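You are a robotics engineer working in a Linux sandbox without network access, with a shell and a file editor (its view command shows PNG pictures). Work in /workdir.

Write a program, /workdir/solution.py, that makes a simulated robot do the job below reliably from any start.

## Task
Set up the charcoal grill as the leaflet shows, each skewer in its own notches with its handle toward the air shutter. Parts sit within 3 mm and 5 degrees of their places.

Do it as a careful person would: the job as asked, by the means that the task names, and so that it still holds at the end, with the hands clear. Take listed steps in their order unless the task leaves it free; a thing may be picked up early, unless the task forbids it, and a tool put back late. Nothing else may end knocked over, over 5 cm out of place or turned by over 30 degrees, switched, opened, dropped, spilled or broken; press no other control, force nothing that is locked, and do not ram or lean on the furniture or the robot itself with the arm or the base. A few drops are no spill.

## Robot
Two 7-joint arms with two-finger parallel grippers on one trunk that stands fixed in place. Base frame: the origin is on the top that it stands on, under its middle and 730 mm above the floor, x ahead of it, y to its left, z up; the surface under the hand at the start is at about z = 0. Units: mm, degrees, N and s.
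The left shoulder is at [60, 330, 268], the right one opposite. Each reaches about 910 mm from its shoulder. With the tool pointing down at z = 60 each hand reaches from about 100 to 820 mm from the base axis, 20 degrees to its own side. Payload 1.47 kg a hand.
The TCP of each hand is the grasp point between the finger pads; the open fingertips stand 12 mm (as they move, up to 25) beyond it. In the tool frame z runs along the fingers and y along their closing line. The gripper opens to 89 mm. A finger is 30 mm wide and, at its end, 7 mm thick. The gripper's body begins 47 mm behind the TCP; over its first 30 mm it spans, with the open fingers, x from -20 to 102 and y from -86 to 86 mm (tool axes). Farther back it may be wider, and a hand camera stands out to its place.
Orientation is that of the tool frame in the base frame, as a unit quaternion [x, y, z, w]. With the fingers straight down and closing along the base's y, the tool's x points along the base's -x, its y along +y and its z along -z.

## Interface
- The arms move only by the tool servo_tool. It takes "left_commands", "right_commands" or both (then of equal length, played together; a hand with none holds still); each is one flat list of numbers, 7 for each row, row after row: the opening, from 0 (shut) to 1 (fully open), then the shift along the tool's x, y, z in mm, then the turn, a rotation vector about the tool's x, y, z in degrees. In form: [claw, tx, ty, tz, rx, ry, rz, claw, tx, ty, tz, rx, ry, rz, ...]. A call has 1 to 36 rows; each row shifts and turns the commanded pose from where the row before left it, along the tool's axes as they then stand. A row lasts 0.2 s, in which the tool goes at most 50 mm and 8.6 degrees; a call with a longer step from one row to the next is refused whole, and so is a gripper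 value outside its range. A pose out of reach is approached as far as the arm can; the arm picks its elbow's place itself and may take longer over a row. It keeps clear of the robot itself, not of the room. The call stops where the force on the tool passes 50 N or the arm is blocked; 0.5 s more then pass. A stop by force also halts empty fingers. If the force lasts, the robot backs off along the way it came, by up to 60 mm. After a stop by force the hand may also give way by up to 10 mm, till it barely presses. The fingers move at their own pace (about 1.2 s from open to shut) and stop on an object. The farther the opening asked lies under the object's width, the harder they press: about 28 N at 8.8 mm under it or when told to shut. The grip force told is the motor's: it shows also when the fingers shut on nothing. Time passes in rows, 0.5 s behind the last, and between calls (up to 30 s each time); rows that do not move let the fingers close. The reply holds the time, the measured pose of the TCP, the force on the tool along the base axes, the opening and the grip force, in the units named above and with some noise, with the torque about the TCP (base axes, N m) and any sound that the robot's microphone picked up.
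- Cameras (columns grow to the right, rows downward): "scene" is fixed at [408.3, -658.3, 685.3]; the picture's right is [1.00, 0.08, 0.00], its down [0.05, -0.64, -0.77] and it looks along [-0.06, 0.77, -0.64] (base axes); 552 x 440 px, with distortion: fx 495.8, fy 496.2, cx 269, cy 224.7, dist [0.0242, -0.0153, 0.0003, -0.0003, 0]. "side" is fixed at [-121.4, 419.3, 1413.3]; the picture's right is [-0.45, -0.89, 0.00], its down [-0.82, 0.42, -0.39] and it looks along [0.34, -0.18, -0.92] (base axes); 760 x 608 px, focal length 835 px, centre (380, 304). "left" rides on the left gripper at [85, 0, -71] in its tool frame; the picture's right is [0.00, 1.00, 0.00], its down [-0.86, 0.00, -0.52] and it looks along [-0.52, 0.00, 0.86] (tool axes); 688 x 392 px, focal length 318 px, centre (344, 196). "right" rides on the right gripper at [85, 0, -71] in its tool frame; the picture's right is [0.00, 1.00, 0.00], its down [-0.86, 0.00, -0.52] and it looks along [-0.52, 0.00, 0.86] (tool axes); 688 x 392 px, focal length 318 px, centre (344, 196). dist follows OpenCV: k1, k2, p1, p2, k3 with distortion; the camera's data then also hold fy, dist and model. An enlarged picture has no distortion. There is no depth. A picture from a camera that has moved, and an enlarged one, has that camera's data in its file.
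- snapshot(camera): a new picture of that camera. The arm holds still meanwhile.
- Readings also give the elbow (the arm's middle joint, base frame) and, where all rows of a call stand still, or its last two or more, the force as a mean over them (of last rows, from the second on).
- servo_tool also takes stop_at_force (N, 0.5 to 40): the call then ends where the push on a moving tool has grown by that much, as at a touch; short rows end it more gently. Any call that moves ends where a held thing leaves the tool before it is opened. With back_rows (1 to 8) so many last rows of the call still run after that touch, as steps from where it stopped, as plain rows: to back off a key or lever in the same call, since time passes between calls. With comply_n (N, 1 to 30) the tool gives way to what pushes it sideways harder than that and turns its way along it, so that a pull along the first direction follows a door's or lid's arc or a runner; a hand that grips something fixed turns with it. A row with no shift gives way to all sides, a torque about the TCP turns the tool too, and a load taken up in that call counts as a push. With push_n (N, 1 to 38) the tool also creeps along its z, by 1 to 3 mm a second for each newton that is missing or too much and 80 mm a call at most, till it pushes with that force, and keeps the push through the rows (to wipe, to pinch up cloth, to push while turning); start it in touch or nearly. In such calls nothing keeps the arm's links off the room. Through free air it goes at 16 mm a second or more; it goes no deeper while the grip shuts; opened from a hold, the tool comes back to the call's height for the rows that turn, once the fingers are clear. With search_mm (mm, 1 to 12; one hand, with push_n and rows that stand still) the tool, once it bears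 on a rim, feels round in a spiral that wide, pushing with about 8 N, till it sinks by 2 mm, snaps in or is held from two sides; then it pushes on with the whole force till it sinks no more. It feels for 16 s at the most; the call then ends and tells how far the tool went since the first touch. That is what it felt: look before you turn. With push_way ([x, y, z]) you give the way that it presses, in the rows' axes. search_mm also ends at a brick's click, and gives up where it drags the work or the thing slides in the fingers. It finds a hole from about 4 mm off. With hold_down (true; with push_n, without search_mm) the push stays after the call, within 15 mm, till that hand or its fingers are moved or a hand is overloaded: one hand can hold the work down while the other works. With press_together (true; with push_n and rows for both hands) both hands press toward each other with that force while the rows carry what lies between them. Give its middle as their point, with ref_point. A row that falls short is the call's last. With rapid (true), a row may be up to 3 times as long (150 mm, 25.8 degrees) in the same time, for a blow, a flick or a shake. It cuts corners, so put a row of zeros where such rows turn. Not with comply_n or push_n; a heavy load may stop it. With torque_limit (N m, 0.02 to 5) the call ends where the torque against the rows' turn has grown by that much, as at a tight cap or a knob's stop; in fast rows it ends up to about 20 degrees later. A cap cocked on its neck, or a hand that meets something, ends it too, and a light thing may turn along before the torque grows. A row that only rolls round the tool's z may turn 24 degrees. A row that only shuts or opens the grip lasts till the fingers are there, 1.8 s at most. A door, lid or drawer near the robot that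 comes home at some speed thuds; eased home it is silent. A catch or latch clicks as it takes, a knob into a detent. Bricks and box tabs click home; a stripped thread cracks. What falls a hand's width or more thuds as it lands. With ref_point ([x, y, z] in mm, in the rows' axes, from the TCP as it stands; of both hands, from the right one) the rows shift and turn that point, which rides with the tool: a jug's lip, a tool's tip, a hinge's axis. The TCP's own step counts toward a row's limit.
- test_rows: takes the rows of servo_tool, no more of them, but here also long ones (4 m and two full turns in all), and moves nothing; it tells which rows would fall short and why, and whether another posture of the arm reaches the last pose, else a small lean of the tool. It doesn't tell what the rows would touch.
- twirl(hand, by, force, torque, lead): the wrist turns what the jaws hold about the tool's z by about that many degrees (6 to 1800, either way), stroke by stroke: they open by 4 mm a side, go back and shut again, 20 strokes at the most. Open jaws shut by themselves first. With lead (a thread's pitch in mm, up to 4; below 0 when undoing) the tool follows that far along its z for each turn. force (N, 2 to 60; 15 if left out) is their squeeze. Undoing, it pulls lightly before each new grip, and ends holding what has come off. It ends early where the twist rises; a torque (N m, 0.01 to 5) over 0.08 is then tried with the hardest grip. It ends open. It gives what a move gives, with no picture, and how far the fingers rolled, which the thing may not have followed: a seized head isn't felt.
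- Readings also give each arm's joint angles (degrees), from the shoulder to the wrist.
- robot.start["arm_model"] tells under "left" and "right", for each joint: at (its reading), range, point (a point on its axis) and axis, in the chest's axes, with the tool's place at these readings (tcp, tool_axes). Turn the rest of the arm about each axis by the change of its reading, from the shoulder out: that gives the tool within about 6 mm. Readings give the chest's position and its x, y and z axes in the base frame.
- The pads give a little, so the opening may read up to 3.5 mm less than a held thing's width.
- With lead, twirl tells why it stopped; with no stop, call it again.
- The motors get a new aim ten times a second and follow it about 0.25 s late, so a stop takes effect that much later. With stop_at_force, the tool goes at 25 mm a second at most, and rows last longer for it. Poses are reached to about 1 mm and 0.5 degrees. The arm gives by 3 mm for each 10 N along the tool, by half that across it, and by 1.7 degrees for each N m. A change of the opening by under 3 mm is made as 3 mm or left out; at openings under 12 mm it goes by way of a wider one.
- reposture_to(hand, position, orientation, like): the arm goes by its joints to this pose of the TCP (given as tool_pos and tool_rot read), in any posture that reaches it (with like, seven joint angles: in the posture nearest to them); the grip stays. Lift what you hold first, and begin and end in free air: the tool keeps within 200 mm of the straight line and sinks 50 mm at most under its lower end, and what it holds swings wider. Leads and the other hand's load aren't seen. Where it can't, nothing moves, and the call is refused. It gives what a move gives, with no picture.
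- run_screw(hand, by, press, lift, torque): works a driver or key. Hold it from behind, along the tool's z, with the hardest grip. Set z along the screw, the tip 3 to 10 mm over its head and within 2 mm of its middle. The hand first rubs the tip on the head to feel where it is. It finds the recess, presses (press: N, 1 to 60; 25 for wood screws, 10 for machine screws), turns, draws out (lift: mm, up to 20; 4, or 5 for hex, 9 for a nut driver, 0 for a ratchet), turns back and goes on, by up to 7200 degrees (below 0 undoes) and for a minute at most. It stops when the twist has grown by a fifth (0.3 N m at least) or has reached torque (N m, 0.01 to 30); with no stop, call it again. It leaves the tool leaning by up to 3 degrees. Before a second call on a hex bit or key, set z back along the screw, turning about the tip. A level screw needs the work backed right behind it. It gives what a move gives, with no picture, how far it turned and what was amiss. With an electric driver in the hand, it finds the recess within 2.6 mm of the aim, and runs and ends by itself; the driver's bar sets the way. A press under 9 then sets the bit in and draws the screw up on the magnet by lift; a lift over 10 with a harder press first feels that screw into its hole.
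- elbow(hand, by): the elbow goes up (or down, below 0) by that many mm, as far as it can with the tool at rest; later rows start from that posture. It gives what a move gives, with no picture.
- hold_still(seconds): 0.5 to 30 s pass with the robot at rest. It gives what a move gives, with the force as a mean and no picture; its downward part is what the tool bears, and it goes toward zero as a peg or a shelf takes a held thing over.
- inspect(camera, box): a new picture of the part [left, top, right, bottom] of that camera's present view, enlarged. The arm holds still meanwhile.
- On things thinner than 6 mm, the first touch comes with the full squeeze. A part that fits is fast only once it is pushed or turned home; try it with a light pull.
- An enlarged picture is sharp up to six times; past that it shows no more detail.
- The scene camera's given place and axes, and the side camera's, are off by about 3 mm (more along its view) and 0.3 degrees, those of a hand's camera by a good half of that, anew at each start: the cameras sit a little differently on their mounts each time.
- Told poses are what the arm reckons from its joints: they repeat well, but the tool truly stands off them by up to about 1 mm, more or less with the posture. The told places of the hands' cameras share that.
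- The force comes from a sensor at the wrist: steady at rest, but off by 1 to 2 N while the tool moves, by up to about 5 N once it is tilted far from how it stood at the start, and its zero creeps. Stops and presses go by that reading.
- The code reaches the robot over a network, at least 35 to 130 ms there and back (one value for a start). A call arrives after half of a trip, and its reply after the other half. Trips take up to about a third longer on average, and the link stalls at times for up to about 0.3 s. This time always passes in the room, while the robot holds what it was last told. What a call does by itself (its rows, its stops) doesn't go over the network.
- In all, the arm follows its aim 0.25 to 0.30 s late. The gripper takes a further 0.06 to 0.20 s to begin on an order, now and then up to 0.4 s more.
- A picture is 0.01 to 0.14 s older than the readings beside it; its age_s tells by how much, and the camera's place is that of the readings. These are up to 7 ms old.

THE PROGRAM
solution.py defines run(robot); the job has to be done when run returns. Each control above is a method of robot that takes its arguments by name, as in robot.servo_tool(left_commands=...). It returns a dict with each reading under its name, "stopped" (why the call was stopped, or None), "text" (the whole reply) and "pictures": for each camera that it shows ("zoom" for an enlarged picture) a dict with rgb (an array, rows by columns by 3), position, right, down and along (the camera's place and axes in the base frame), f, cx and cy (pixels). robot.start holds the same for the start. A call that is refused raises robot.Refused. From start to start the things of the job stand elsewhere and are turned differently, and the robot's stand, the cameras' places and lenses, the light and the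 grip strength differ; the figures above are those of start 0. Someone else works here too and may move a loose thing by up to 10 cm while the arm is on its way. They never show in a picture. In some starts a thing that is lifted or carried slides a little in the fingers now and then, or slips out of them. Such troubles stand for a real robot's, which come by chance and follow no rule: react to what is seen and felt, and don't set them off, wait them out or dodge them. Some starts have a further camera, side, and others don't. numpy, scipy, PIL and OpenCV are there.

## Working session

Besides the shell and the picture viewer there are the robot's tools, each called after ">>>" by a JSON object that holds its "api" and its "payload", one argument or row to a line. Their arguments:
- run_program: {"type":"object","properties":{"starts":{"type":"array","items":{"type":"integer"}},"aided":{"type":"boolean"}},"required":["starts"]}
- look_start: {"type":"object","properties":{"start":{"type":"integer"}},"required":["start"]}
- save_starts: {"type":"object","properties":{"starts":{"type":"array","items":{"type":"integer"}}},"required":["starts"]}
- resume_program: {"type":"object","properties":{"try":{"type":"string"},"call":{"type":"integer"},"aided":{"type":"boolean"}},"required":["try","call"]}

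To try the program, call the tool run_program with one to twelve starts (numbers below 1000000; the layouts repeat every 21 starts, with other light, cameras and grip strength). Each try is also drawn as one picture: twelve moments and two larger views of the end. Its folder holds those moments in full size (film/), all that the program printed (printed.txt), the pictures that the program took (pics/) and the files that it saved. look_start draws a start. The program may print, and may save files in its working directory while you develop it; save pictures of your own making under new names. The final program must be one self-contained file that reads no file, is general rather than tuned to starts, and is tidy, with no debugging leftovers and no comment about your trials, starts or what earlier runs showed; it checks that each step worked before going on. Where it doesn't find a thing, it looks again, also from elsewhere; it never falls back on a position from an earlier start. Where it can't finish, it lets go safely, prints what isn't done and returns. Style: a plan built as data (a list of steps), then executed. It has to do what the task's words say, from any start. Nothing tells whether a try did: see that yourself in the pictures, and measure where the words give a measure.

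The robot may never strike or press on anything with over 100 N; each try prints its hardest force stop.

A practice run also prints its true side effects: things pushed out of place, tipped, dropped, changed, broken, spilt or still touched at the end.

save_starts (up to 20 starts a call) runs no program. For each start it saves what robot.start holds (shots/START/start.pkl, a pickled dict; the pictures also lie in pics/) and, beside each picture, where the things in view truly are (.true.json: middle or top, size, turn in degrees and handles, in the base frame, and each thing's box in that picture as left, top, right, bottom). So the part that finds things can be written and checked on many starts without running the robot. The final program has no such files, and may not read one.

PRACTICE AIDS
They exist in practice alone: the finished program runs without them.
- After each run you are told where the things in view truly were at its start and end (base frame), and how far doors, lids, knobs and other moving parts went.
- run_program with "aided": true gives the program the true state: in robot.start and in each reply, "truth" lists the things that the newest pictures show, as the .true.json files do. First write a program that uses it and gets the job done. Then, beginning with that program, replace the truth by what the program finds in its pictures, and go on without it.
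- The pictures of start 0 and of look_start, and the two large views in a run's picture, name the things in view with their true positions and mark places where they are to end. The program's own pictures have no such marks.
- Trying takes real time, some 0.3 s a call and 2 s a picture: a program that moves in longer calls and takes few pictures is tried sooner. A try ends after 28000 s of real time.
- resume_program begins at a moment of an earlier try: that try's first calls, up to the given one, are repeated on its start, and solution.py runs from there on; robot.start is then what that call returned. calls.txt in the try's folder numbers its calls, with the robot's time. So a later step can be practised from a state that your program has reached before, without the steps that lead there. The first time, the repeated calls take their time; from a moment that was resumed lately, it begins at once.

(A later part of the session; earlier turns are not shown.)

View /workdir/v/m.png

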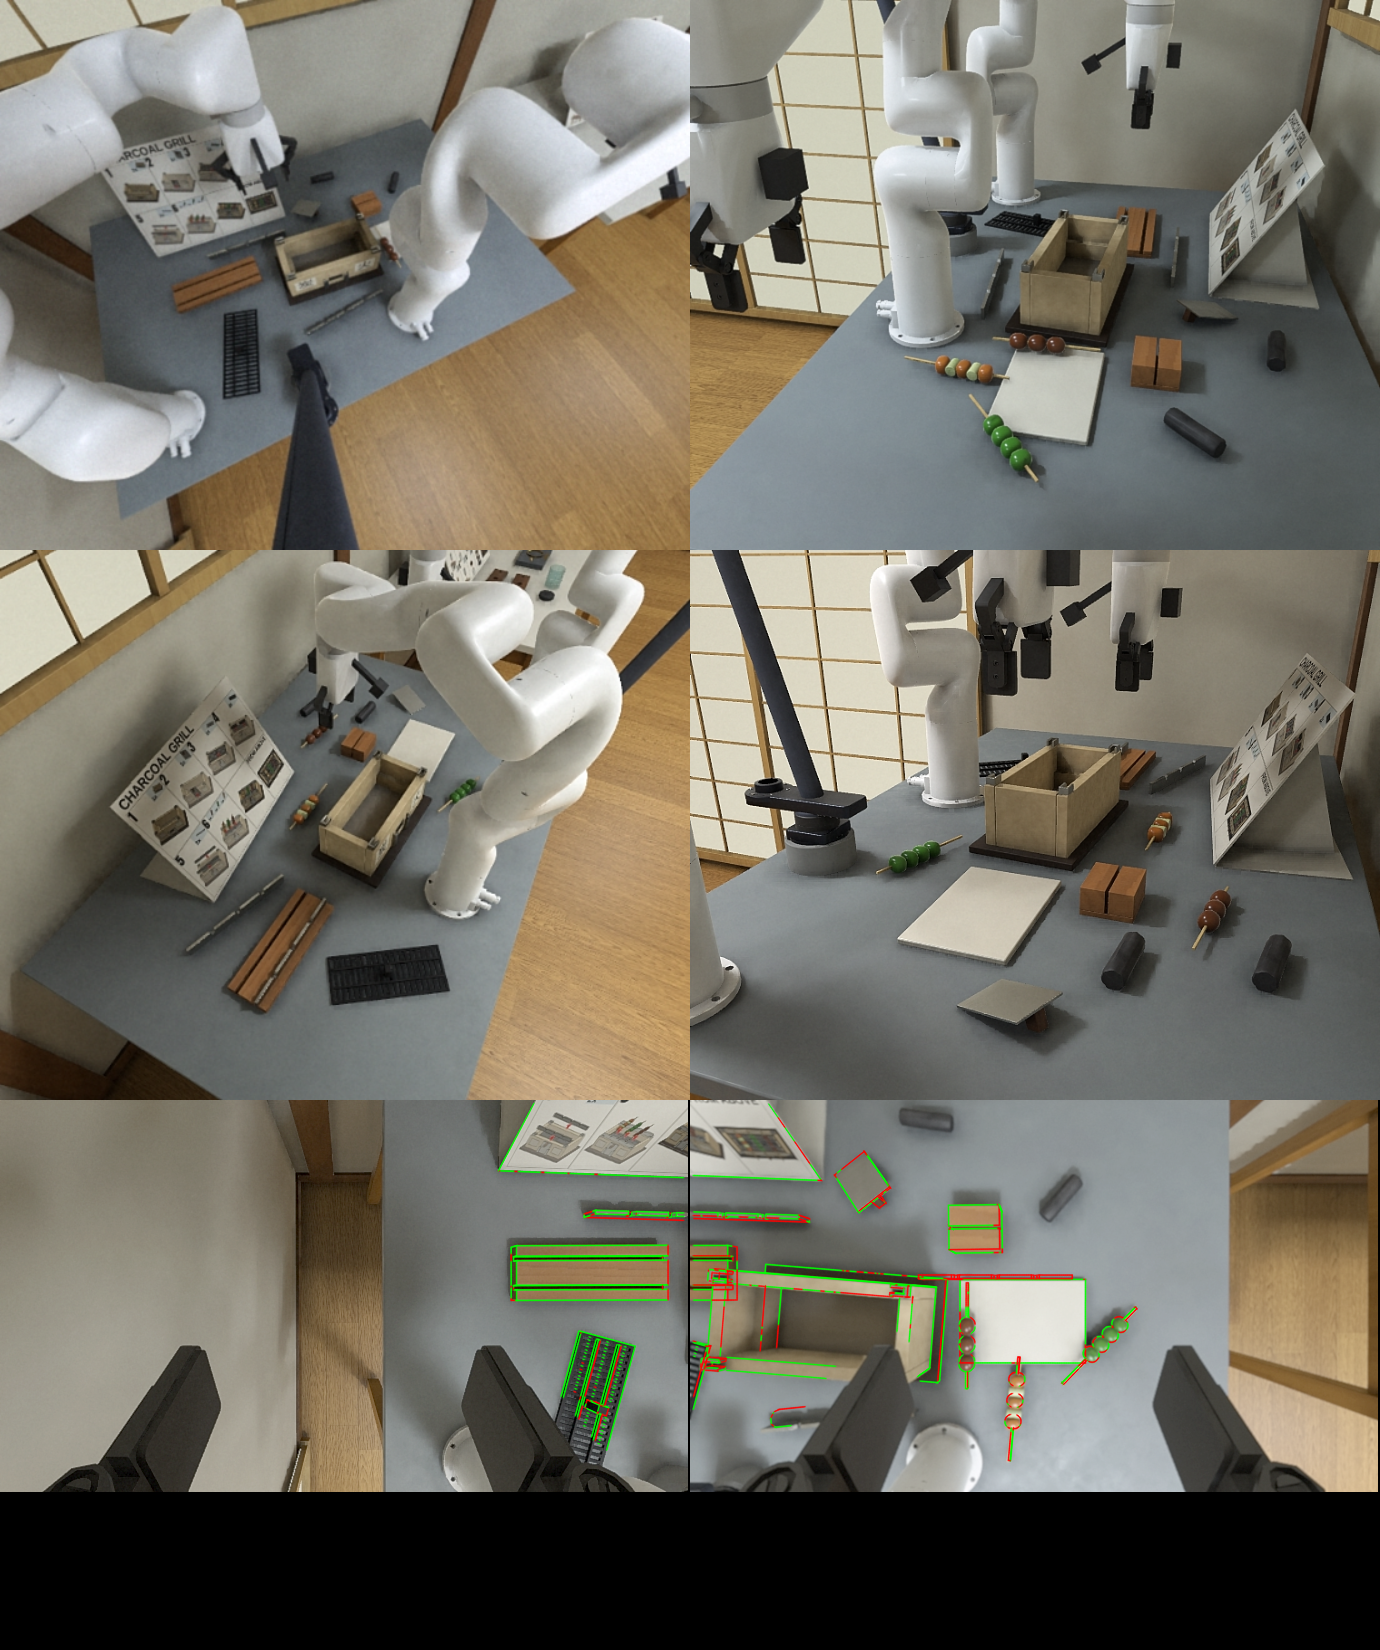

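```bash
cd /workdir; ls; ls src dev; cat src/a_geometry.py src/b_shapes.py src/c_things.py
```

```text
dev
pics
runs
shots
solution.py
src
start0
v
dev:
base.py
g1.py
g_fing.py
g_grill.py
g_parts.py
geofit.py
grillpar.pkl
k0.py
lib.py
mont.py
mounts.pkl
py
survey_tail.py
sv.py
t_find.py
tr.py

src:
a_geometry.py
b_shapes.py
c_things.py
d_search.py
d_vision.py
e_arm.py
import itertools
import math
from dataclasses import dataclass
from functools import cached_property

import cv2
import numpy as np
from numpy.linalg import inv, norm
from scipy.spatial.transform import Rotation


# ---------------------------------------------------------------- geometry (mm, degrees; poses are 4 x 4)

def unit(v):
    v = np.asarray(v, float)
    return v / np.maximum(norm(v, axis=-1, keepdims=True), 1e-9)


def pose(at=(0, 0, 0), x=0.0, y=0.0, z=0.0):
    """The pose at a point, turned about the fixed x, y and z axes in that order."""
    T = np.eye(4)
    T[:3, :3] = Rotation.from_euler('xyz', [x, y, z], degrees=True).as_matrix()
    T[:3, 3] = at
    return T


def frame(at, *axes):
    """The pose at a point whose axes are nearest to the three given ones."""
    u, _, vt = np.linalg.svd(np.column_stack(axes))
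    T = np.eye(4)
    T[:3, :3], T[:3, 3] = u @ vt, at
    return T


def nudge(step):
    """The pose made of a shift and a rotation vector in degrees."""
    T = np.eye(4)
    T[:3, :3], T[:3, 3] = Rotation.from_rotvec(step[3:], degrees=True).as_matrix(), step[:3]
    return T


def offset(A, B):
    """The shift and rotation vector that lead from A to B, in A's axes."""
    D = inv(A) @ B
    return np.r_[D[:3, 3], Rotation.from_matrix(D[:3, :3]).as_rotvec(degrees=True)]


def raised(T, by):
    return pose((0, 0, by)) @ T


def apply(T, points):
    return np.asarray(points, float) @ np.swapaxes(T[..., :3, :3], -1, -2) + (T[:3, 3] if T.ndim == 2 else T[:, None, :3, 3])


def heading(v):
    return math.degrees(math.atan2(v[1], v[0]))


def box(x, y, z, bevel=0.0):
    """A box from its three ranges; a single number is a range to both sides of zero."""
    ranges = np.array([(-r, r) if np.isscalar(r) else sorted(r) for r in (x, y, z)], float)
    return np.r_[ranges.mean(1), np.ptp(ranges, axis=1) / 2, bevel]


def mirrored(b, axes):
    """A box together with its mirror images along the named axes."""
    signs = itertools.product(*[(1, -1) if a in axes else (1,) for a in 'xyz'])
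    return [np.r_[b[:3] * s, b[3:]] for s in signs]


def distance_to(boxes, points):
    """Signed distance from each point to the nearest of the boxes."""
    q = np.abs(points[..., None, :] - boxes[:, :3]) - boxes[:, 3:6]
    return (norm(np.maximum(q, 0), axis=-1) + np.minimum(q.max(-1), 0)).min(-1)


def hidden_by(boxes, points, eye, grow=0.0):
    """Which of the points the boxes hide from the eye."""
    ray = (eye - points)[:, None, :]
    ray = np.where(np.abs(ray) < 1e-6, 1e-6, ray)
    middle, half = (boxes[:, :3] - points[:, None, :]) / ray, (boxes[:, 3:6] + grow) / np.abs(ray)
    return (np.maximum((middle - half).max(-1), 0) < np.minimum((middle + half).min(-1), 1)).any(-1)


def surface_points(boxes, spacing):
    points = []
    for b in boxes:
        grid = np.stack(np.meshgrid(*[np.linspace(-1, 1, int(2 * h / spacing) + 2) for h in b[3:6]]), -1).reshape(-1, 3)
        points.append(b[:3] + b[3:6] * grid[np.abs(grid).max(1) > 0.999])
    return np.vstack(points)


def clearance(obstacles, points, radii=0.0, enough=40.0):
    """For each row of points, how far they all stay from the obstacles, each a pose and its boxes."""
    radii = np.broadcast_to(radii, points.shape[:2])
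    middles = points.mean(1)
    spans = (norm(points - middles[:, None], axis=-1) + radii).max(1)
    least = np.full(len(points), enough)
    for T, boxes in obstacles:
        low, high = (boxes[:, :3] - boxes[:, 3:6]).min(0), (boxes[:, :3] + boxes[:, 3:6]).max(0)
        bounds, back = np.r_[(low + high) / 2, (high - low) / 2][None], inv(T)
        rows = np.flatnonzero(distance_to(bounds, apply(back, middles)) - spans < least)
        if len(rows):
            local = apply(back, points[rows])
            gaps = distance_to(bounds, local) - radii[rows]
            near = gaps < least[rows, None]
            gaps[near] = distance_to(boxes, local[near]) - radii[rows][near]
            least[rows] = np.minimum(least[rows], gaps.min(1))
    return least


# ---------------------------------------------------------------- shapes

# Brightness, red over green and green over blue, as logarithms relative to the table: mean and spread.
COLOURS = {
    'clay': ((0.2, 0.16, 0.25), (0.7, 0.06, 0.09)),
    'umber': ((-0.9, 0.17, 0.15), (0.6, 0.09, 0.12)),
    'wood': ((-0.1, 0.39, 0.43), (0.6, 0.08, 0.1)),
    'white': ((0.6, 0.06, 0.06), (0.3, 0.05, 0.06)),
    'steel': ((0.1, 0.07, 0.09), (0.8, 0.04, 0.05)),
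    'iron': ((-1.4, 0.02, -0.01), (0.5, 0.1, 0.1)),
    'coal': ((-0.85, 0.04, -0.01), (0.35, 0.06, 0.06)),
    'rubber': ((-1.0, 0.06, 0.07), (0.5, 0.1, 0.1)),
    'bamboo': ((0.3, 0.15, 0.28), (0.5, 0.07, 0.12)),
    'chicken': ((-0.15, 0.52, 0.74), (0.5, 0.1, 0.14)),
    'leek': ((0.35, 0.0, 0.31), (0.5, 0.06, 0.1)),
    'pepper': ((-0.45, -0.52, 0.88), (0.6, 0.16, 0.3)),
    'meat': ((-0.65, 0.54, 0.42), (0.4, 0.1, 0.12)),
}
PALETTE = np.array(list(COLOURS.values()), np.float32)
ROUND = 2.5     # an edge with a larger radius shows only as a silhouette


def likeness(colours, kind):
    """How well colours match the palette's entry, from 0 to 1."""
    return 1 / (1 + (((colours - PALETTE[kind, 0]) / PALETTE[kind, 1]) ** 2).sum(-1) / 4) ** 2


def edge(start, end, normals, radius=0.0, spacing=3.0):
    """Samples along an edge between two faces: centre of its rounding, direction, both normals, radius."""
    length = norm(end - start)
    count = max(1, int(length / spacing)) if length > 2 else 0
    inset = radius * (normals[0] + normals[1]) / (1 + normals[0] @ normals[1])
    rows = np.tile(np.r_[start - inset, unit(end - start), normals[0], normals[1], radius], (count, 1))
    rows[:, :3] += (np.arange(count)[:, None] + 0.5) / max(count, 1) * (end - start)
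    return rows


def prism(corners, y, radius=0.0):
    """The edges of a polygon in the x-z plane (corners anticlockwise) drawn out over the range y."""
    corners = np.array([(x, 0, z) for x, z in corners], float)
    ends = np.array([(0, y[0], 0), (0, y[1], 0)], float)
    sides = unit(np.roll(corners, -1, 0) - corners)
    normals = np.cross((0, 1, 0), sides)
    rows = []
    for i, corner in enumerate(corners):
        if normals[i - 1] @ sides[i] < 0:
            rows.append(edge(corner + ends[0], corner + ends[1], (normals[i - 1], normals[i]), radius))
        for end, way in zip(ends, (-1, 1)):
            rows.append(edge(corner + end, corners[(i + 1) % len(corners)] + end, (normals[i], np.array([0, way, 0])), radius))
    return np.vstack(rows)


def box_edges(b):
    """The edges of a box; a well-rounded one is given by its outline from above."""
    (x0, y0, z0), (x1, y1, z1) = b[:3] - b[3:6], b[:3] + b[3:6]
    if b[6] < ROUND:
        return prism([(x0, z0), (x1, z0), (x1, z1), (x0, z1)], (y0, y1), b[6])
    turns, up = np.radians(np.arange(7.5, 360, 15)), np.array([0, 0, 1])
    out = np.c_[np.cos(turns), np.sin(turns), 0 * turns]
    return np.c_[b[:3] + np.sign(out) * (b[3:6] - b[6]), np.cross(up, out), unit(0.2 * out + up), unit(0.2 * out - up),
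                 np.full(len(out), b[6])]


class Shape:
    """A rigid thing made of pieces: a colour, its boxes and, where those are too coarse, its true edges."""

    def __init__(self, *pieces, bulk=()):
        kinds = [list(COLOURS).index(piece[0]) for piece in pieces]
        self.boxes = np.array([b for piece in pieces for b in piece[1]] + list(bulk))
        self.box_colours = np.repeat(kinds, [len(piece[1]) for piece in pieces])
        self.cores = self.boxes - 0.43 * self.boxes[:, 6:] * [0, 0, 0, 1, 1, 1, 0]
        self.points = surface_points(self.cores, 12)
        edges = [np.vstack(given or [self.without_seams(box_edges(b)) for b in solid]) for _, solid, *given in pieces]
        self.edges, self.colours = np.vstack(edges), np.repeat(kinds, [len(e) for e in edges])

    def without_seams(self, edges):
        """Leaves out the edges that lie inside the thing or where two of its boxes join flush."""
        centres, _, n1, n2, radius = np.split(edges, [3, 6, 9, 12], 1)
        a, b, c = (distance_to(self.boxes, centres + (radius + 0.6) * way) < 0 for way in (n1 - n2, n2 - n1, n1 + n2))
        return edges[(radius[:, 0] > ROUND) | ~((a ^ b) & ~c | a & b)]

    def outline(self, eye):
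        """Each edge sample as the eye sees it: its point, the way out of the body, and whether it shows."""
        centres, along, n1, n2, radius = np.split(self.edges, [3, 6, 9, 12], 1)
        sight = eye - centres
        f1, f2 = (sight * n1).sum(1) > 0, (sight * n2).sum(1) > 0
        side = unit(np.cross(along, sight))
        side *= np.sign((side * (n1 + n2)).sum(1, keepdims=True))
        out = np.where((f1 ^ f2)[:, None], side, unit(n1 + n2))
        points = centres + radius * out
        shows = (f1 ^ f2) | f1 & (radius[:, 0] < ROUND)
        shows[shows] = ~hidden_by(self.cores, points[shows] + 0.1 * out[shows], eye)
        return points, side, shows


# ---------------------------------------------------------------- the things of the job

X, Y, Z = np.eye(3)
AS_IS, HALF_TURN = pose(), pose(z=180)


def front_panel(x0, x1, z0, z1):
    """The edges of a label or an opening on the grill's front wall."""
    corners = np.array([(x0, -67.8, z0), (x1, -67.8, z0), (x1, -67.8, z1), (x0, -67.8, z1)])
    return np.vstack([edge(corners[i - 1], corners[i], (-Y, out)) for i, out in enumerate((-X, -Z, X, Z))])


def grill_shape():
    walls = mirrored(box(135, (49.4, 67.5), (14, 112.2), 1.5), 'y') + mirrored(box((116.8, 135), 52, (14, 112.2), 1.5), 'x')
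    ledges = mirrored(box((102.7, 119), 52, (35, 66), 1.5), 'x')
    brackets = [b for x, y in (((108, 126), (51, 55.1)), ((108, 126), (62, 66.1)), ((126, 131.5), (51, 66.1)))
                for b in mirrored(box(x, y, (112.2, 122.6), 1), 'xy')]
    guides = mirrored(box((23.8, 37.1), (-76.2, -72.5), (14, 62), 1), 'x') + mirrored(box((32.8, 37.1), (-72.5, -67.5), (14, 62), 1), 'x')
    return Shape(('clay', walls + ledges + [box(119, 52, (14, 35))]), ('umber', [box(150, (-90, 82), (3, 14), 1.5)]),
                 ('steel', brackets + guides), ('iron', [], front_panel(-21, 21, 37.8, 59.2)),
                 ('white', [], front_panel(58, 118, 41.3, 92.3), front_panel(-118, -58, 41.3, 92.3)))


def grate_shape():
    slits = [edge(np.array([x + 2.6 * side, y0, 6]), np.array([x + 2.6 * side, y1, 6]), (Z, -side * X), spacing=15)
             for x in np.linspace(-106.8, 106.8, 20) for side in (1, -1) for y0, y1 in ((-40, -22), (-10, 10), (22, 40))
             if abs(x) > 10]
    return Shape(('iron', [box(114.8, 47.4, (0, 6), 0.8), box(7, 8, (6, 32), 1)] + mirrored(box(109, (16, 20), (6, 11), 0.8), 'y')),
                 ('iron', [], *slits))


def rail_shape():
    notch = ((6.4, 24), (2.6, 20), (2.6, 16), (-2.6, 16), (-2.6, 20), (-6.4, 24))
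    corners = [(-125, 0), (125, 0), (125, 24), *((at + x, z) for at in (65, 0, -65) for x, z in notch), (-125, 24)]
    teeth = mirrored(box((5, 60), 3, (16, 24), 0.4), 'x') + mirrored(box((70, 125), 3, (16, 24), 0.4), 'x')
    return Shape(('steel', teeth + [box(125, 3, (0, 16), 0.4)], prism(corners, (-3, 3), 0.4)))


def charcoal_shape():
    turns = np.radians(np.arange(22.5, 360, 45))
    return Shape(('coal', [box(13, 42, 13, 9)], prism(14.07 * np.c_[np.cos(turns), np.sin(turns)], (-42.2, 42.2), 3)),
                 bulk=[box(8, 40.5, 8)])


def skewer_shape(food, middles, radius, half_length, *between):
    pieces = [box(radius, (y - half_length, y + half_length), radius, min(radius, half_length) - 0.3) for y in middles]
    return Shape((food, pieces), ('bamboo', [box(1.7, (-100, 72), 1.7, 0.6)]), *between, bulk=[box(6, 40, 6)])


def leaflet_shape():
    """The leaflet's board; only its lower part is looked for."""
    foot, rise = 210 * X, 180 * Y
    edges = edge(-foot, foot, (Z, -Y)), edge(foot, foot + rise, (Z, X)), edge(-foot, rise - foot, (Z, -X))
    return Shape(('white', [box(210, (0, 180), (-3, 0))], *edges), bulk=[box(209.5, (30, 300), (-58, -0.5))])


def slotted_shape(length, height, floor, lands):
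    return Shape(('wood', [box(length, y, (floor, height), 0.8) for y in lands] + [box(length, lands[-1][1], (0, floor), 0.8)]))


def grasp(tips, closing, pointing, tilt=0.0):
    """The pose of the fingertips' middle on a part: the tool's y is closing and its z, tilted about y, is pointing."""
    return frame(tips, np.cross(closing, pointing), closing, pointing) @ pose(y=tilt)


@dataclass(eq=False)
class Kind:
    shape: Shape
    rests: tuple = (AS_IS,)         # how it may lie on a flat surface
    twins: tuple = (AS_IS,)         # poses in which it looks and works the same
    wobble: tuple = (0.1, 0.1)      # likely tilt about x and y of that surface, degrees
    loose: bool = False             # it may lie on other things


@dataclass(eq=False)
class Thing:
    name: str
    kind: Kind
    pose: np.ndarray = None         # where it was last seen


def solids(things):
    """The things as obstacles and screens."""
    return [(thing.pose, thing.kind.shape.cores) for thing in things]


def skewer_kind(*food):
    return Kind(skewer_shape(*food), tuple(pose((0, 0, 13), x=tilt) for tilt in (0, 10, -10)), wobble=(3, 0.01), loose=True)


GRILL = Kind(grill_shape())
LEAFLET = Kind(leaflet_shape(), (pose((0, 0, 5), x=60),))
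HOLDER = Kind(slotted_shape(125, 17, 8, ((-45, -27.6), (-20.4, 20.4), (27.6, 45))), twins=(AS_IS, HALF_TURN))
STAND = Kind(slotted_shape(40, 40, 10, ((-35, -2.3), (2.3, 35))), twins=(AS_IS, HALF_TURN))
PLATE = Kind(Shape(('white', [box(105, 70, (0, 9), 2)])), twins=(AS_IS, HALF_TURN))
GRATE = Kind(grate_shape(), twins=(AS_IS, HALF_TURN), wobble=(0.5, 0.3), loose=True)
RAIL = Kind(rail_shape(), twins=(AS_IS, HALF_TURN), wobble=(0.5, 0.2), loose=True)
CHARCOAL = Kind(charcoal_shape(), (pose((0, 0, 13)),), (AS_IS, HALF_TURN), (1, 0.01), True)
SHUTTER = Kind(Shape(('steel', [box(32, 1.5, (0, 92), 0.4)]), ('meat', [box(7, (-24.5, -1.5), (74, 88), 1.5)])),
               (pose((0, 44, 1.4), x=72.8),), wobble=(1, 1), loose=True)
CHICKEN = skewer_kind('chicken', (-35.2, 0, 35.2), 13.1, 10.6, ('leek', mirrored(box(9, (10.5, 24.5), 9, 6.5), 'y'), np.zeros((0, 13))))
PEPPER = skewer_kind('pepper', (-33.8, -11.3, 11.3, 33.8), 13, 11.5)
MEATBALL = skewer_kind('meat', (-30.2, 0, 30.2), 12.5, 14.2)
```

```bash
cd /workdir; cat src/d_vision.py src/d_search.py src/e_arm.py
```

```text
# ---------------------------------------------------------------- pictures

class Picture:
    """A hand camera's picture, with the tool's pose and what of the gripper is in the way."""

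    def __init__(self, shot, tool, opening, mount):
        rgb = shot['rgb'].astype(np.float32)
        self.tool, self.mount = tool, mount
        self.fingers = finger_boxes(opening) + [0, 0, 0, 2, 2, 2, 0]
        self.f, self.centre = shot['f'], np.array([shot['cx'], shot['cy']]) - 0.5
        self.size = np.array(rgb.shape[1::-1])
        tone = cv2.GaussianBlur(np.sqrt(255 * rgb), (0, 0), 0.7)
        self.tone = 2 * tone - tone.mean(-1, keepdims=True)
        logs = np.log(cv2.GaussianBlur(rgb, (0, 0), 0.7) + 4)
        self.colour = np.dstack([logs.mean(-1), logs[..., 0] - logs[..., 1], logs[..., 1] - logs[..., 2]])

    def balance(self, table):
        """Makes the colours relative to the table's, whose brightness follows the camera's exposure."""
        self.colour -= table
        some = self.colour[::4, ::4].reshape(-1, 3)
        some = some[(np.abs(some) < [0.6, 0.035, 0.035]).all(1), 0]
        self.colour[..., 0] -= np.percentile(np.r_[some, np.zeros(500)], 60)

    @property
    def pose(self):
        return self.tool @ self.mount

    def pixels(self, points):
        """Where points of the base frame fall in the picture, and how far ahead of the camera they are."""
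        local = apply(inv(self.pose), points)
        depth = np.maximum(local[..., 2], 1)
        return local[..., :2] / depth[..., None] * self.f + self.centre, depth

    def on_level(self, pixels, z):
        """The x and y at which the sight lines through the pixels reach a height."""
        rays = np.c_[(pixels - self.centre) / self.f, np.ones(len(pixels))] @ self.pose[:3, :3].T
        return self.pose[:2, 3] + rays[:, :2] * (z - self.pose[2, 3]) / np.minimum(rays[:, 2:], -0.01)

    @cached_property
    def edge_pixels(self):
        """The pixels on edges, with the edges' directions and strengths."""
        dx, dy = (cv2.Sobel(self.tone, -1, *order) / 4 for order in ((1, 0), (0, 1)))
        xx, yy, xy = ((a * b).sum(-1) for a, b in ((dx, dx), (dy, dy), (dx, dy)))
        slope, turn = np.sqrt(xx + yy), np.arctan2(2 * xy, xx - yy) / 2
        pixels, normals = np.dstack(np.meshgrid(*map(np.arange, self.size))), np.dstack([np.cos(turn), np.sin(turn)])
        crest = (slope > 8) & (slope >= sample(slope, pixels + normals)) & (slope > sample(slope, pixels - normals))
        return pixels[crest], normals[crest][:, ::-1] * [1, -1], (slope[crest] - 5) / (slope[crest] + 15)

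    def sees(self, points, screens):
        """Which of the points are in the picture and not hidden by the screens, each a pose and its boxes."""
        pixels, depth = self.pixels(points)
        seen = (depth > 25) & (pixels > 3).all(1) & (pixels < self.size - 4).all(1)
        for T, boxes in screens:
            back = inv(T)
            seen[seen] = ~hidden_by(boxes, apply(back, points[seen]), apply(back, self.pose[:3, 3]))
        return seen


def sample(image, pixels):
    pixels = pixels.astype(np.float32)
    return cv2.remap(image, pixels[..., 0], pixels[..., 1], cv2.INTER_LINEAR, borderMode=cv2.BORDER_REPLICATE)


class Traces:
    """What a picture shows across each visible edge sample of a shape, up to reach mm to either side."""

    def __init__(self, picture, shape, T, screens, reach, most=2000):
        eye = picture.pose[:3, 3]
        points, sides, shows = shape.outline(apply(inv(T), eye))
        points, sides, along = apply(T, points), sides @ T[:3, :3].T, shape.edges[:, 3:6] @ T[:3, :3].T
        shows &= np.abs((unit(points - eye) * along).sum(1)) < 0.97
        shows[shows] = picture.sees(points[shows], screens)
        self.index = np.flatnonzero(shows)[::1 + shows.sum() // most]
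        self.points, self.sides = points[self.index], sides[self.index]
        if len(self.index) == 0:
            return
        pixels = picture.pixels(self.points)[0]
        tangents = unit(picture.pixels(self.points + 0.1 * along[self.index])[0] - pixels)
        normals = tangents[:, ::-1] * [1, -1]
        gain = ((picture.pixels(self.points + 0.1 * self.sides)[0] - pixels) * normals).sum(1) * 10
        normals *= np.sign(gain)[:, None]
        self.pixels, self.normals, self.step = pixels, normals, 0.5 / np.abs(gain)      # mm per half pixel
        self.half = int(reach / np.median(self.step)) + 4
        steps = np.arange(-self.half - 3, self.half + 4) / 2
        lines = pixels[:, None] + steps[:, None] * normals[:, None]
        tone = sum(sample(picture.tone, lines + shift * tangents[:, None]) for shift in (-1.5, 0, 1.5)) / 3
        slope = norm(tone[:, 4:] - tone[:, :-4], axis=-1)
        before, here, after = slope[:, :-2], slope[:, 1:-1], slope[:, 2:]
        inside = likeness(sample(picture.colour, lines[:, :-6]), shape.colours[self.index, None])
        strength = np.maximum(here - 3, 0) / (here + 10) * (0.3 + 0.7 * inside)
        self.peaks = np.where((here >= before) & (here > after), strength, 0)
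        fine = (before - after) / (2 * np.minimum(before - 2 * here + after, -1e-6))
        self.offsets = (np.arange(-self.half, self.half + 1) + np.clip(fine, -0.5, 0.5)) * self.step[:, None]

    def rates(self, about):
        """How far each sample moves outward, in mm, for each mm and degree that the shape moves in the frame about."""
        sides = self.sides @ about[:3, :3]
        return np.c_[sides, np.radians(np.cross(apply(inv(about), self.points), sides))]

    def support(self, shifts, tolerance):
        """For each column of shifts (mm), the sum of the edge strengths found that near to the samples."""
        ramp = np.arange(self.peaks.shape[1]) * (self.step / (tolerance + 3 * self.step))[:, None]
        field = np.maximum(np.maximum.accumulate(self.peaks + ramp, 1) - ramp,
                           np.maximum.accumulate((self.peaks - ramp)[:, ::-1], 1)[:, ::-1] + ramp)
        columns = np.clip(shifts / self.step[:, None] + (self.half + 0.5), 0, 2 * self.half).astype(int)
        return np.take_along_axis(field, columns, 1).sum(0)

    def nearest(self, tolerance):
        """For each sample, how far out the best edge near it lies, how strong that is, and its weight in a fit."""
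        width = (tolerance + 2 * self.step)[:, None]
        votes = self.peaks / (1 + (self.offsets / width) ** 2) ** 2
        rows, best = np.arange(len(votes)), votes.argmax(1)
        return self.offsets[rows, best], votes[rows, best], votes[rows, best] / (1 + (4 * self.step) ** 2)


def fit(shape, T, pictures, spread, screens=(), about=None):
    """Moves a shape from T onto its edges in the pictures. spread holds the likely error in the frame about.

    Returns the pose, the mean strength of its edges (0 to 1) and how many edge samples were in view."""
    about = pose(T[:3, 3]) if about is None else about
    spread, moved, random = np.array(spread, float), np.zeros(6), np.random.default_rng(0)
    size = np.median(norm(apply(inv(about) @ T, shape.edges[:, :3]), axis=1))
    doubt = max(spread[:3].max(), np.radians(spread[3:]).max() * size)

    def placed():
        return about @ nudge(moved) @ inv(about) @ T

    def traces(reach, most):
        found = [Traces(p, shape, placed(), [*screens, (p.tool, p.fingers)], reach, most) for p in pictures]
        return [t for t in found if len(t.index)]

    for scale in (1.0, 0.3) if doubt > 2.5 else (1.0,):
        found = traces(3 * doubt * scale, 60 + 400 // len(pictures))
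        count, best = sum(len(t.index) for t in found), np.zeros(6)
        for share in (scale, scale / 2, scale / 4) if count else ():
            tries = best + np.vstack([np.zeros(6), random.normal(size=(700, 6)) * spread * share])
            score = sum(t.support(t.rates(about) @ tries.T, doubt * share) for t in found) / count
            best = tries[np.argmax(score - 0.003 * (((moved + tries) / spread) ** 2).sum(1))]
        moved += best
    for tolerance in (1.0, 0.6, 0.4, 0.4):
        found = traces(2.0, 2000)
        if not found:
            return T, 0.0, 0
        rates = np.vstack([t.rates(about) for t in found])
        errors, votes, weights = np.hstack([t.nearest(tolerance) for t in found])
        normal = rates.T @ (weights[:, None] * rates) + np.diag(spread ** -2)
        moved += np.linalg.solve(normal, rates.T @ (weights * errors) - moved / spread ** 2)
    return placed(), votes.mean(), len(votes)


class Chart:
    """What some pictures show of a region, as maps of edges and colours from above, at any height."""

    CELL, WAYS = 4, 12

    def __init__(self, pictures, low, high, screens):
        self.pictures, self.screens, self.low = pictures, screens, np.array(low, float)
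        xs, ys = (np.arange(a, b, self.CELL) for a, b in zip(low, high))
        self.grid = np.stack(np.meshgrid(xs, ys, [0.0], indexing='ij'), -1)[:, :, 0]
        self.views, self.maps = {}, {}

    def view(self, z):
        """For each picture, how much it counts in each cell at this height, and the colours that it shows there."""
        if z not in self.views:
            points, coarse = self.grid + z * Z, self.grid[1::3, 1::3] + z * Z
            seen = [p.sees(coarse.reshape(-1, 3), [(p.tool, p.fingers), *self.screens]).reshape(coarse.shape[:2]) for p in self.pictures]
            seen = np.array([cv2.resize(np.float32(s), points.shape[1::-1]) for s in seen])
            self.views[z] = seen / (seen.sum(0) + 0.4), [sample(p.colour, p.pixels(points.reshape(-1, 3))[0].reshape(*points.shape[:2], 2)) for p in self.pictures]
        return self.views[z]

    def edges(self, z):
        total = 0
        for picture, weight in zip(self.pictures, self.view(z)[0]):
            pixels, tangents, strengths = picture.edge_pixels
            points = picture.on_level(pixels, z)
            ways = picture.on_level(pixels + tangents, z) - points
            ways = np.rint(np.arctan2(ways[:, 1], ways[:, 0]) / np.pi * self.WAYS).astype(int) % self.WAYS
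            cells = np.rint((points - self.low) / self.CELL).astype(int)
            inside = (cells >= 0).all(1) & (cells < weight.shape).all(1)
            layer = np.zeros((*weight.shape, self.WAYS), np.float32)
            np.maximum.at(layer, (*cells[inside].T, ways[inside]), strengths[inside])
            layer = np.maximum(layer, 0.7 * np.maximum(np.roll(layer, 1, 2), np.roll(layer, -1, 2)))
            total = total + weight[..., None] * np.maximum(layer, 0.7 * cv2.dilate(layer, None))
        return np.moveaxis(total - 0.5 * cv2.blur(total, (9, 9)), 2, 0).copy()

    def map(self, z, what, index):
        """The map of edges that run a given way, or of a colour, at about this height."""
        z = 4 * round(z / 4)
        key = (z, what) if what == 'edge' else (z, what, index)
        if key not in self.maps and what == 'edge':
            self.maps[key] = self.edges(z)
        elif key not in self.maps:
            like = sum(weight * likeness(colours, index) for weight, colours in zip(*self.view(z)))
            self.maps[key] = np.maximum(like, 0.7 * cv2.dilate(like, None)) if what == 'colour' else like
        return self.maps[key][index] if what == 'edge' else self.maps[key]

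    def candidates(self, kind, rest):
        """The best few ground poses for a thing lying as rest, each with its score."""
        marks = top_view(kind.shape, rest)
        size = max(norm(point[:2]) for point, *_ in marks)
        period = 180 if len(kind.twins) > 1 and np.allclose(rest[:3, :3], np.eye(3)) else 360
        yaws = np.linspace(0, period, int(period * np.clip(size / 400, 1 / 6, 1 / 2.5)), endpoint=False)
        rows, columns = self.grid.shape[:2]
        scores = np.zeros((len(yaws), rows, columns), np.float32)
        for score, yaw in zip(scores, yaws):
            turn = pose(z=yaw)[:2, :2] / self.CELL
            for point, what, detail, weight in marks:
                i, j = np.rint(turn @ point[:2]).astype(int)
                index = round((detail + yaw) / 180 * self.WAYS) % self.WAYS if what == 'edge' else detail
                if abs(i) < rows and abs(j) < columns:
                    layer = self.map(point[2], what, index)[max(i, 0):rows + min(i, 0), max(j, 0):columns + min(j, 0)]
                    score[max(-i, 0):rows + min(-i, 0), max(-j, 0):columns + min(-j, 0)] += weight * layer
        found = []
        for _ in range(6):
            k, i, j = np.unravel_index(scores.argmax(), scores.shape)
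            found.append((scores[k, i, j], pose(self.grid[i, j], z=yaws[k])))
            alike = np.abs((yaws - yaws[k] + period / 2) % period - period / 2) < 30
            scores[alike, max(i - 5, 0):i + 6, max(j - 5, 0):j + 6] = -1
        return found


def top_view(shape, T):
    """What to look for from above: (point, 'edge', its heading, weight), (point, 'colour' or 'plain', the colour, weight)."""
    def some(rows, count):
        return np.random.default_rng(0).permutation(np.flatnonzero(rows))[:count]

    eye = apply(inv(T), T[:3, 3] + 2000 * Z)
    points, sides, shows = shape.outline(eye)
    points, sides, ways = apply(T, points), sides @ T[:3, :3].T, shape.edges[:, 3:6] @ T[:3, :3].T
    rows = some(shows & (np.abs(ways[:, 2]) < 0.6), 60)
    marks = [(points[i], 'edge', heading(ways[i]), 1 / len(rows)) for i in rows]
    beside = points + 7 * sides
    rows = some(shows & (np.abs(ways[:, 2]) < 0.6) & ~hidden_by(shape.boxes, apply(inv(T), beside - 300 * Z), eye, 3), 20)
    marks += [(beside[i], 'plain', shape.box_colours[0], -0.4 / len(rows)) for i in rows]
    solid = shape.cores[:len(shape.box_colours)]
    faces = surface_points(solid - [0, 0, 0, 1.2, 1.2, 1.2, 0], 2 + np.ptp(points, axis=0).max() / 50)
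    owners = np.argmin([distance_to(b[None], faces) for b in solid], 0)
    rows = some(~hidden_by(shape.cores, faces + 2 * unit(eye - faces), eye), 30)
    return marks + [(apply(T, faces[i]), 'colour', shape.box_colours[owners[i]], 0.6 / len(rows)) for i in rows]


def has_room(kind, T, others):
    """Whether a thing can lie like that: on something, not inside anything, and not in the place of one of its kind."""
    gap = clearance([TABLE, *solids(others)], apply(T, kind.shape.points)[None])[0]
    middle = apply(T, kind.shape.points.mean(0))[None, None]
    return -5 < gap < 12 and clearance(solids(t for t in others if t.kind is kind), middle)[0] > 5


def find(kind, chart, others, levels=(0,)):
    """The pose in which a thing fits the chart's pictures best, among the others, and how sure that is (0 to 1)."""
    options = [(score, raised(ground, level), rest) for level in levels for rest in kind.rests
               for score, ground in chart.candidates(kind, raised(rest, level))]
    options.sort(key=lambda option: -option[0])
    best, sureness, tried = None, 0.0, 0
    for score, ground, rest in options:
        if tried == 6 or score < 0.6 * sureness:
            break
        if not has_room(kind, ground @ rest, others):
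            continue
        tried += 1
        spread = (2.5, 2.5, 2.5 if kind.loose else 0.5, *kind.wobble, 1.5)
        T, strength, count = fit(kind.shape, ground @ rest, chart.pictures, spread, solids(others), ground @ pose(rest[2, 3] * Z))
        value = 0.4 * score + strength * count / (count + 15)
        if DEBUG: DEBUG.append((round(float(score), 2), round(float(strength), 2), count, T))
        if value > sureness:
            best, sureness = T, value
    return best, sureness


# ---------------------------------------------------------------- the robot's body

DOWN = pose(y=180)
CAMERA = frame([85, 0, -71], [0, 1, 0], [-.856, 0, -.517], [-.517, 0, .856])
FULL_OPENING = 88.8
TABLE = (np.eye(4), np.array([box(2000, 2000, (-200, 0))]))
ROOM = (np.eye(4), np.array([box((735, 1000), 2000, (0, 1500)),         # the wall behind the table
                             box((-120, 55), 55, (0, 125)), box(30, 30, (0, 1200))]))   # the trunk


def fingertip(opening):
    """How far the fingertips stand beyond the TCP; they swing on 55 mm links."""
    return math.sqrt(55 ** 2 - (opening / 2 - 8.9) ** 2) - 30


def finger_boxes(opening):
    half, tip = opening / 2, fingertip(opening)
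    return np.array(mirrored(box(15.5, (half, half + 7), (tip - 41, tip)), 'y')
                    + mirrored(box(12, (half, half + 14), (tip - 41, tip - 11)), 'y')
                    + mirrored(box(14, (max(half - 8, 3), half + 24), (-47, tip - 41)), 'y'))


def hand_points(opening):
    """Points over the gripper, in tool axes, with the room that each one needs."""
    elbow = 52 + 0.4 * opening
    body = mirrored(box(7, (40, elbow), (-80, -36 - 0.28 * opening)), 'y') + [
        box(27, 53, (-100, -46)), box(38, 53, (-150, -100)), box((-58, -30), 24, (-123, -84))]
    camera = apply(CAMERA, surface_points([box(15, 15, (-29, 0))], 15))
    fingers, rest = surface_points(finger_boxes(opening), 11), np.vstack([surface_points(body, 24), camera])
    return np.vstack([fingers, rest]), np.r_[np.zeros(len(fingers)), np.full(len(rest), 5.0)]


class Arm:
    """Kinematics of one arm, for many postures at once."""

    def __init__(self, model, chest):
        self.reading = np.array(model['at'])
        self.low, self.high = np.array(model['range']).T
        self.points, self.axes = np.array(model['point']) + chest, unit(model['axis'])
        self.tool = frame(np.array(model['tcp']) + chest, *model['tool_axes'])
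        self.shoulder, self.sense = self.points[0], np.sign(self.axes[0, 2])
        self.column = (pose(self.shoulder * [1, 1, 0]), np.array([box(64, 48, (0, 330)), box(48, 64, (0, 330))]))

    def forward(self, joints):
        """The tool's poses, and a point and the direction of every joint's axis."""
        turns = np.radians(np.atleast_2d(joints) - self.reading)[..., None, None]
        T = np.tile(np.eye(4), (len(turns), 1, 1))
        points, axes = [], []
        for i, (point, axis) in enumerate(zip(self.points, self.axes)):
            K, R = np.cross(np.eye(3), axis), T[:, :3, :3].copy()
            points.append(R @ point + T[:, :3, 3])
            axes.append(R @ axis)
            T[:, :3, :3] = R @ (np.eye(3) + np.sin(turns[:, i]) * K + (1 - np.cos(turns[:, i])) * (K @ K))
            T[:, :3, 3] = points[-1] - T[:, :3, :3] @ point
        return T @ self.tool, np.stack(points, 1), np.stack(axes, 1)

    def solve(self, goals, near=None):
        """Joint angles for the goals, with the elbow up, and the strain of each posture (inf: out of reach)."""
        goals = np.reshape(goals, (-1, 4, 4))
        if near is None:
            wrist = goals[:, :3, 3] - 247 * goals[:, :3, 2] - self.shoulder
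            q = np.tile([0., -20, 0, 120, 0, 80, 0], (len(goals), 1))
            q[:, 0] = self.sense * np.degrees(np.arctan2(wrist[:, 1], wrist[:, 0]))
            D = np.swapaxes(self.forward(q)[0][:, :3, :3], 1, 2) @ goals[:, :3, :3]
            q[:, 6] = self.sense * np.degrees(np.arctan2(D[:, 1, 0] - D[:, 0, 1], D[:, 0, 0] + D[:, 1, 1]))
        else:
            q = np.array(np.broadcast_to(near, (len(goals), 7)))
        for i in range(30):
            T, points, axes = self.forward(q)
            turn = Rotation.from_matrix(goals[:, :3, :3] @ np.swapaxes(T[:, :3, :3], 1, 2)).as_rotvec()
            error = np.hstack([goals[:, :3, 3] - T[:, :3, 3], 250 * turn])[..., None]
            Jt = np.radians(np.concatenate([np.cross(axes, T[:, None, :3, 3] - points), 250 * axes], 2))
            J = np.swapaxes(Jt, 1, 2)
            inverse = Jt @ inv(J @ Jt + 0.03 * np.eye(6))
            wish = (-q * [0, 0, 0.6, 0, 0, 0, 0] + 2 * (np.clip(q, self.low + 8, self.high - 8) - q) * [1, 1, 1, 1, 1, 1, 0])
            wish = wish[..., None] * (i < 25)
            step = (inverse @ (error - J @ wish) + wish)[..., 0]
            q += step / np.maximum(1, np.abs(step).max(1, keepdims=True) / 25)
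            q[:, :6] = np.clip(q[:, :6], self.low[:6], self.high[:6])
        if near is None:
            q[:, 6] = (q[:, 6] + 180) % 360 - 180
        spare = np.minimum(q - self.low, self.high - q)
        strain = ((np.maximum([30, 20, 30, 12, 30, 30, 35] - spare, 0) / [20, 12, 20, 8, 20, 20, 20]) ** 2).sum(1)
        strain += (np.maximum(50 - q[:, 3], 0) / 15) ** 2 + (np.maximum(25 - q[:, 5], 0) / 20) ** 2
        strain += (q[:, 2] / 60) ** 2 + (q[:, 4] / 90) ** 2
        reached = (norm(error[..., 0], axis=1) < 0.5) & (spare.min(1) > 1.5) & (spare[:, 6] > 10) & (q[:, 3] > 30)
        return q, np.where(reached, strain, np.inf)

    def link_spheres(self, joints):
        """The tool's poses, and balls that cover the arm from the upper arm to the gripper."""
        T, points, axes = self.forward(joints)
        shoulder, elbow, wrist = points[:, 1], points[:, 3], points[:, 5]
        forearm = axes[:, 4] * np.sign(((wrist - elbow) * axes[:, 4]).sum(1, keepdims=True))
        balls = [((shoulder + elbow) / 2, 100), (elbow, 110)]
        balls += [(wrist - back * forearm, radius) for back, radius in ((0, 75), (70, 80), (140, 85), (210, 75), (280, 80))]
        balls += [(T[:, :3, 3] - back * T[:, :3, 2], 52) for back in (170, 215, 260)]
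        return T, np.stack([b[0] for b in balls], 1), np.array([b[1] for b in balls], float)


def view(eye, target, toward):
    """The tool's pose that looks from eye at target, with the fingers on the side of the heading toward."""
    along = unit(np.subtract(target, eye))
    right = unit(np.cross(pose(z=toward)[:3, 0], along))
    return frame(eye, right, np.cross(along, right), along) @ inv(CAMERA)
```

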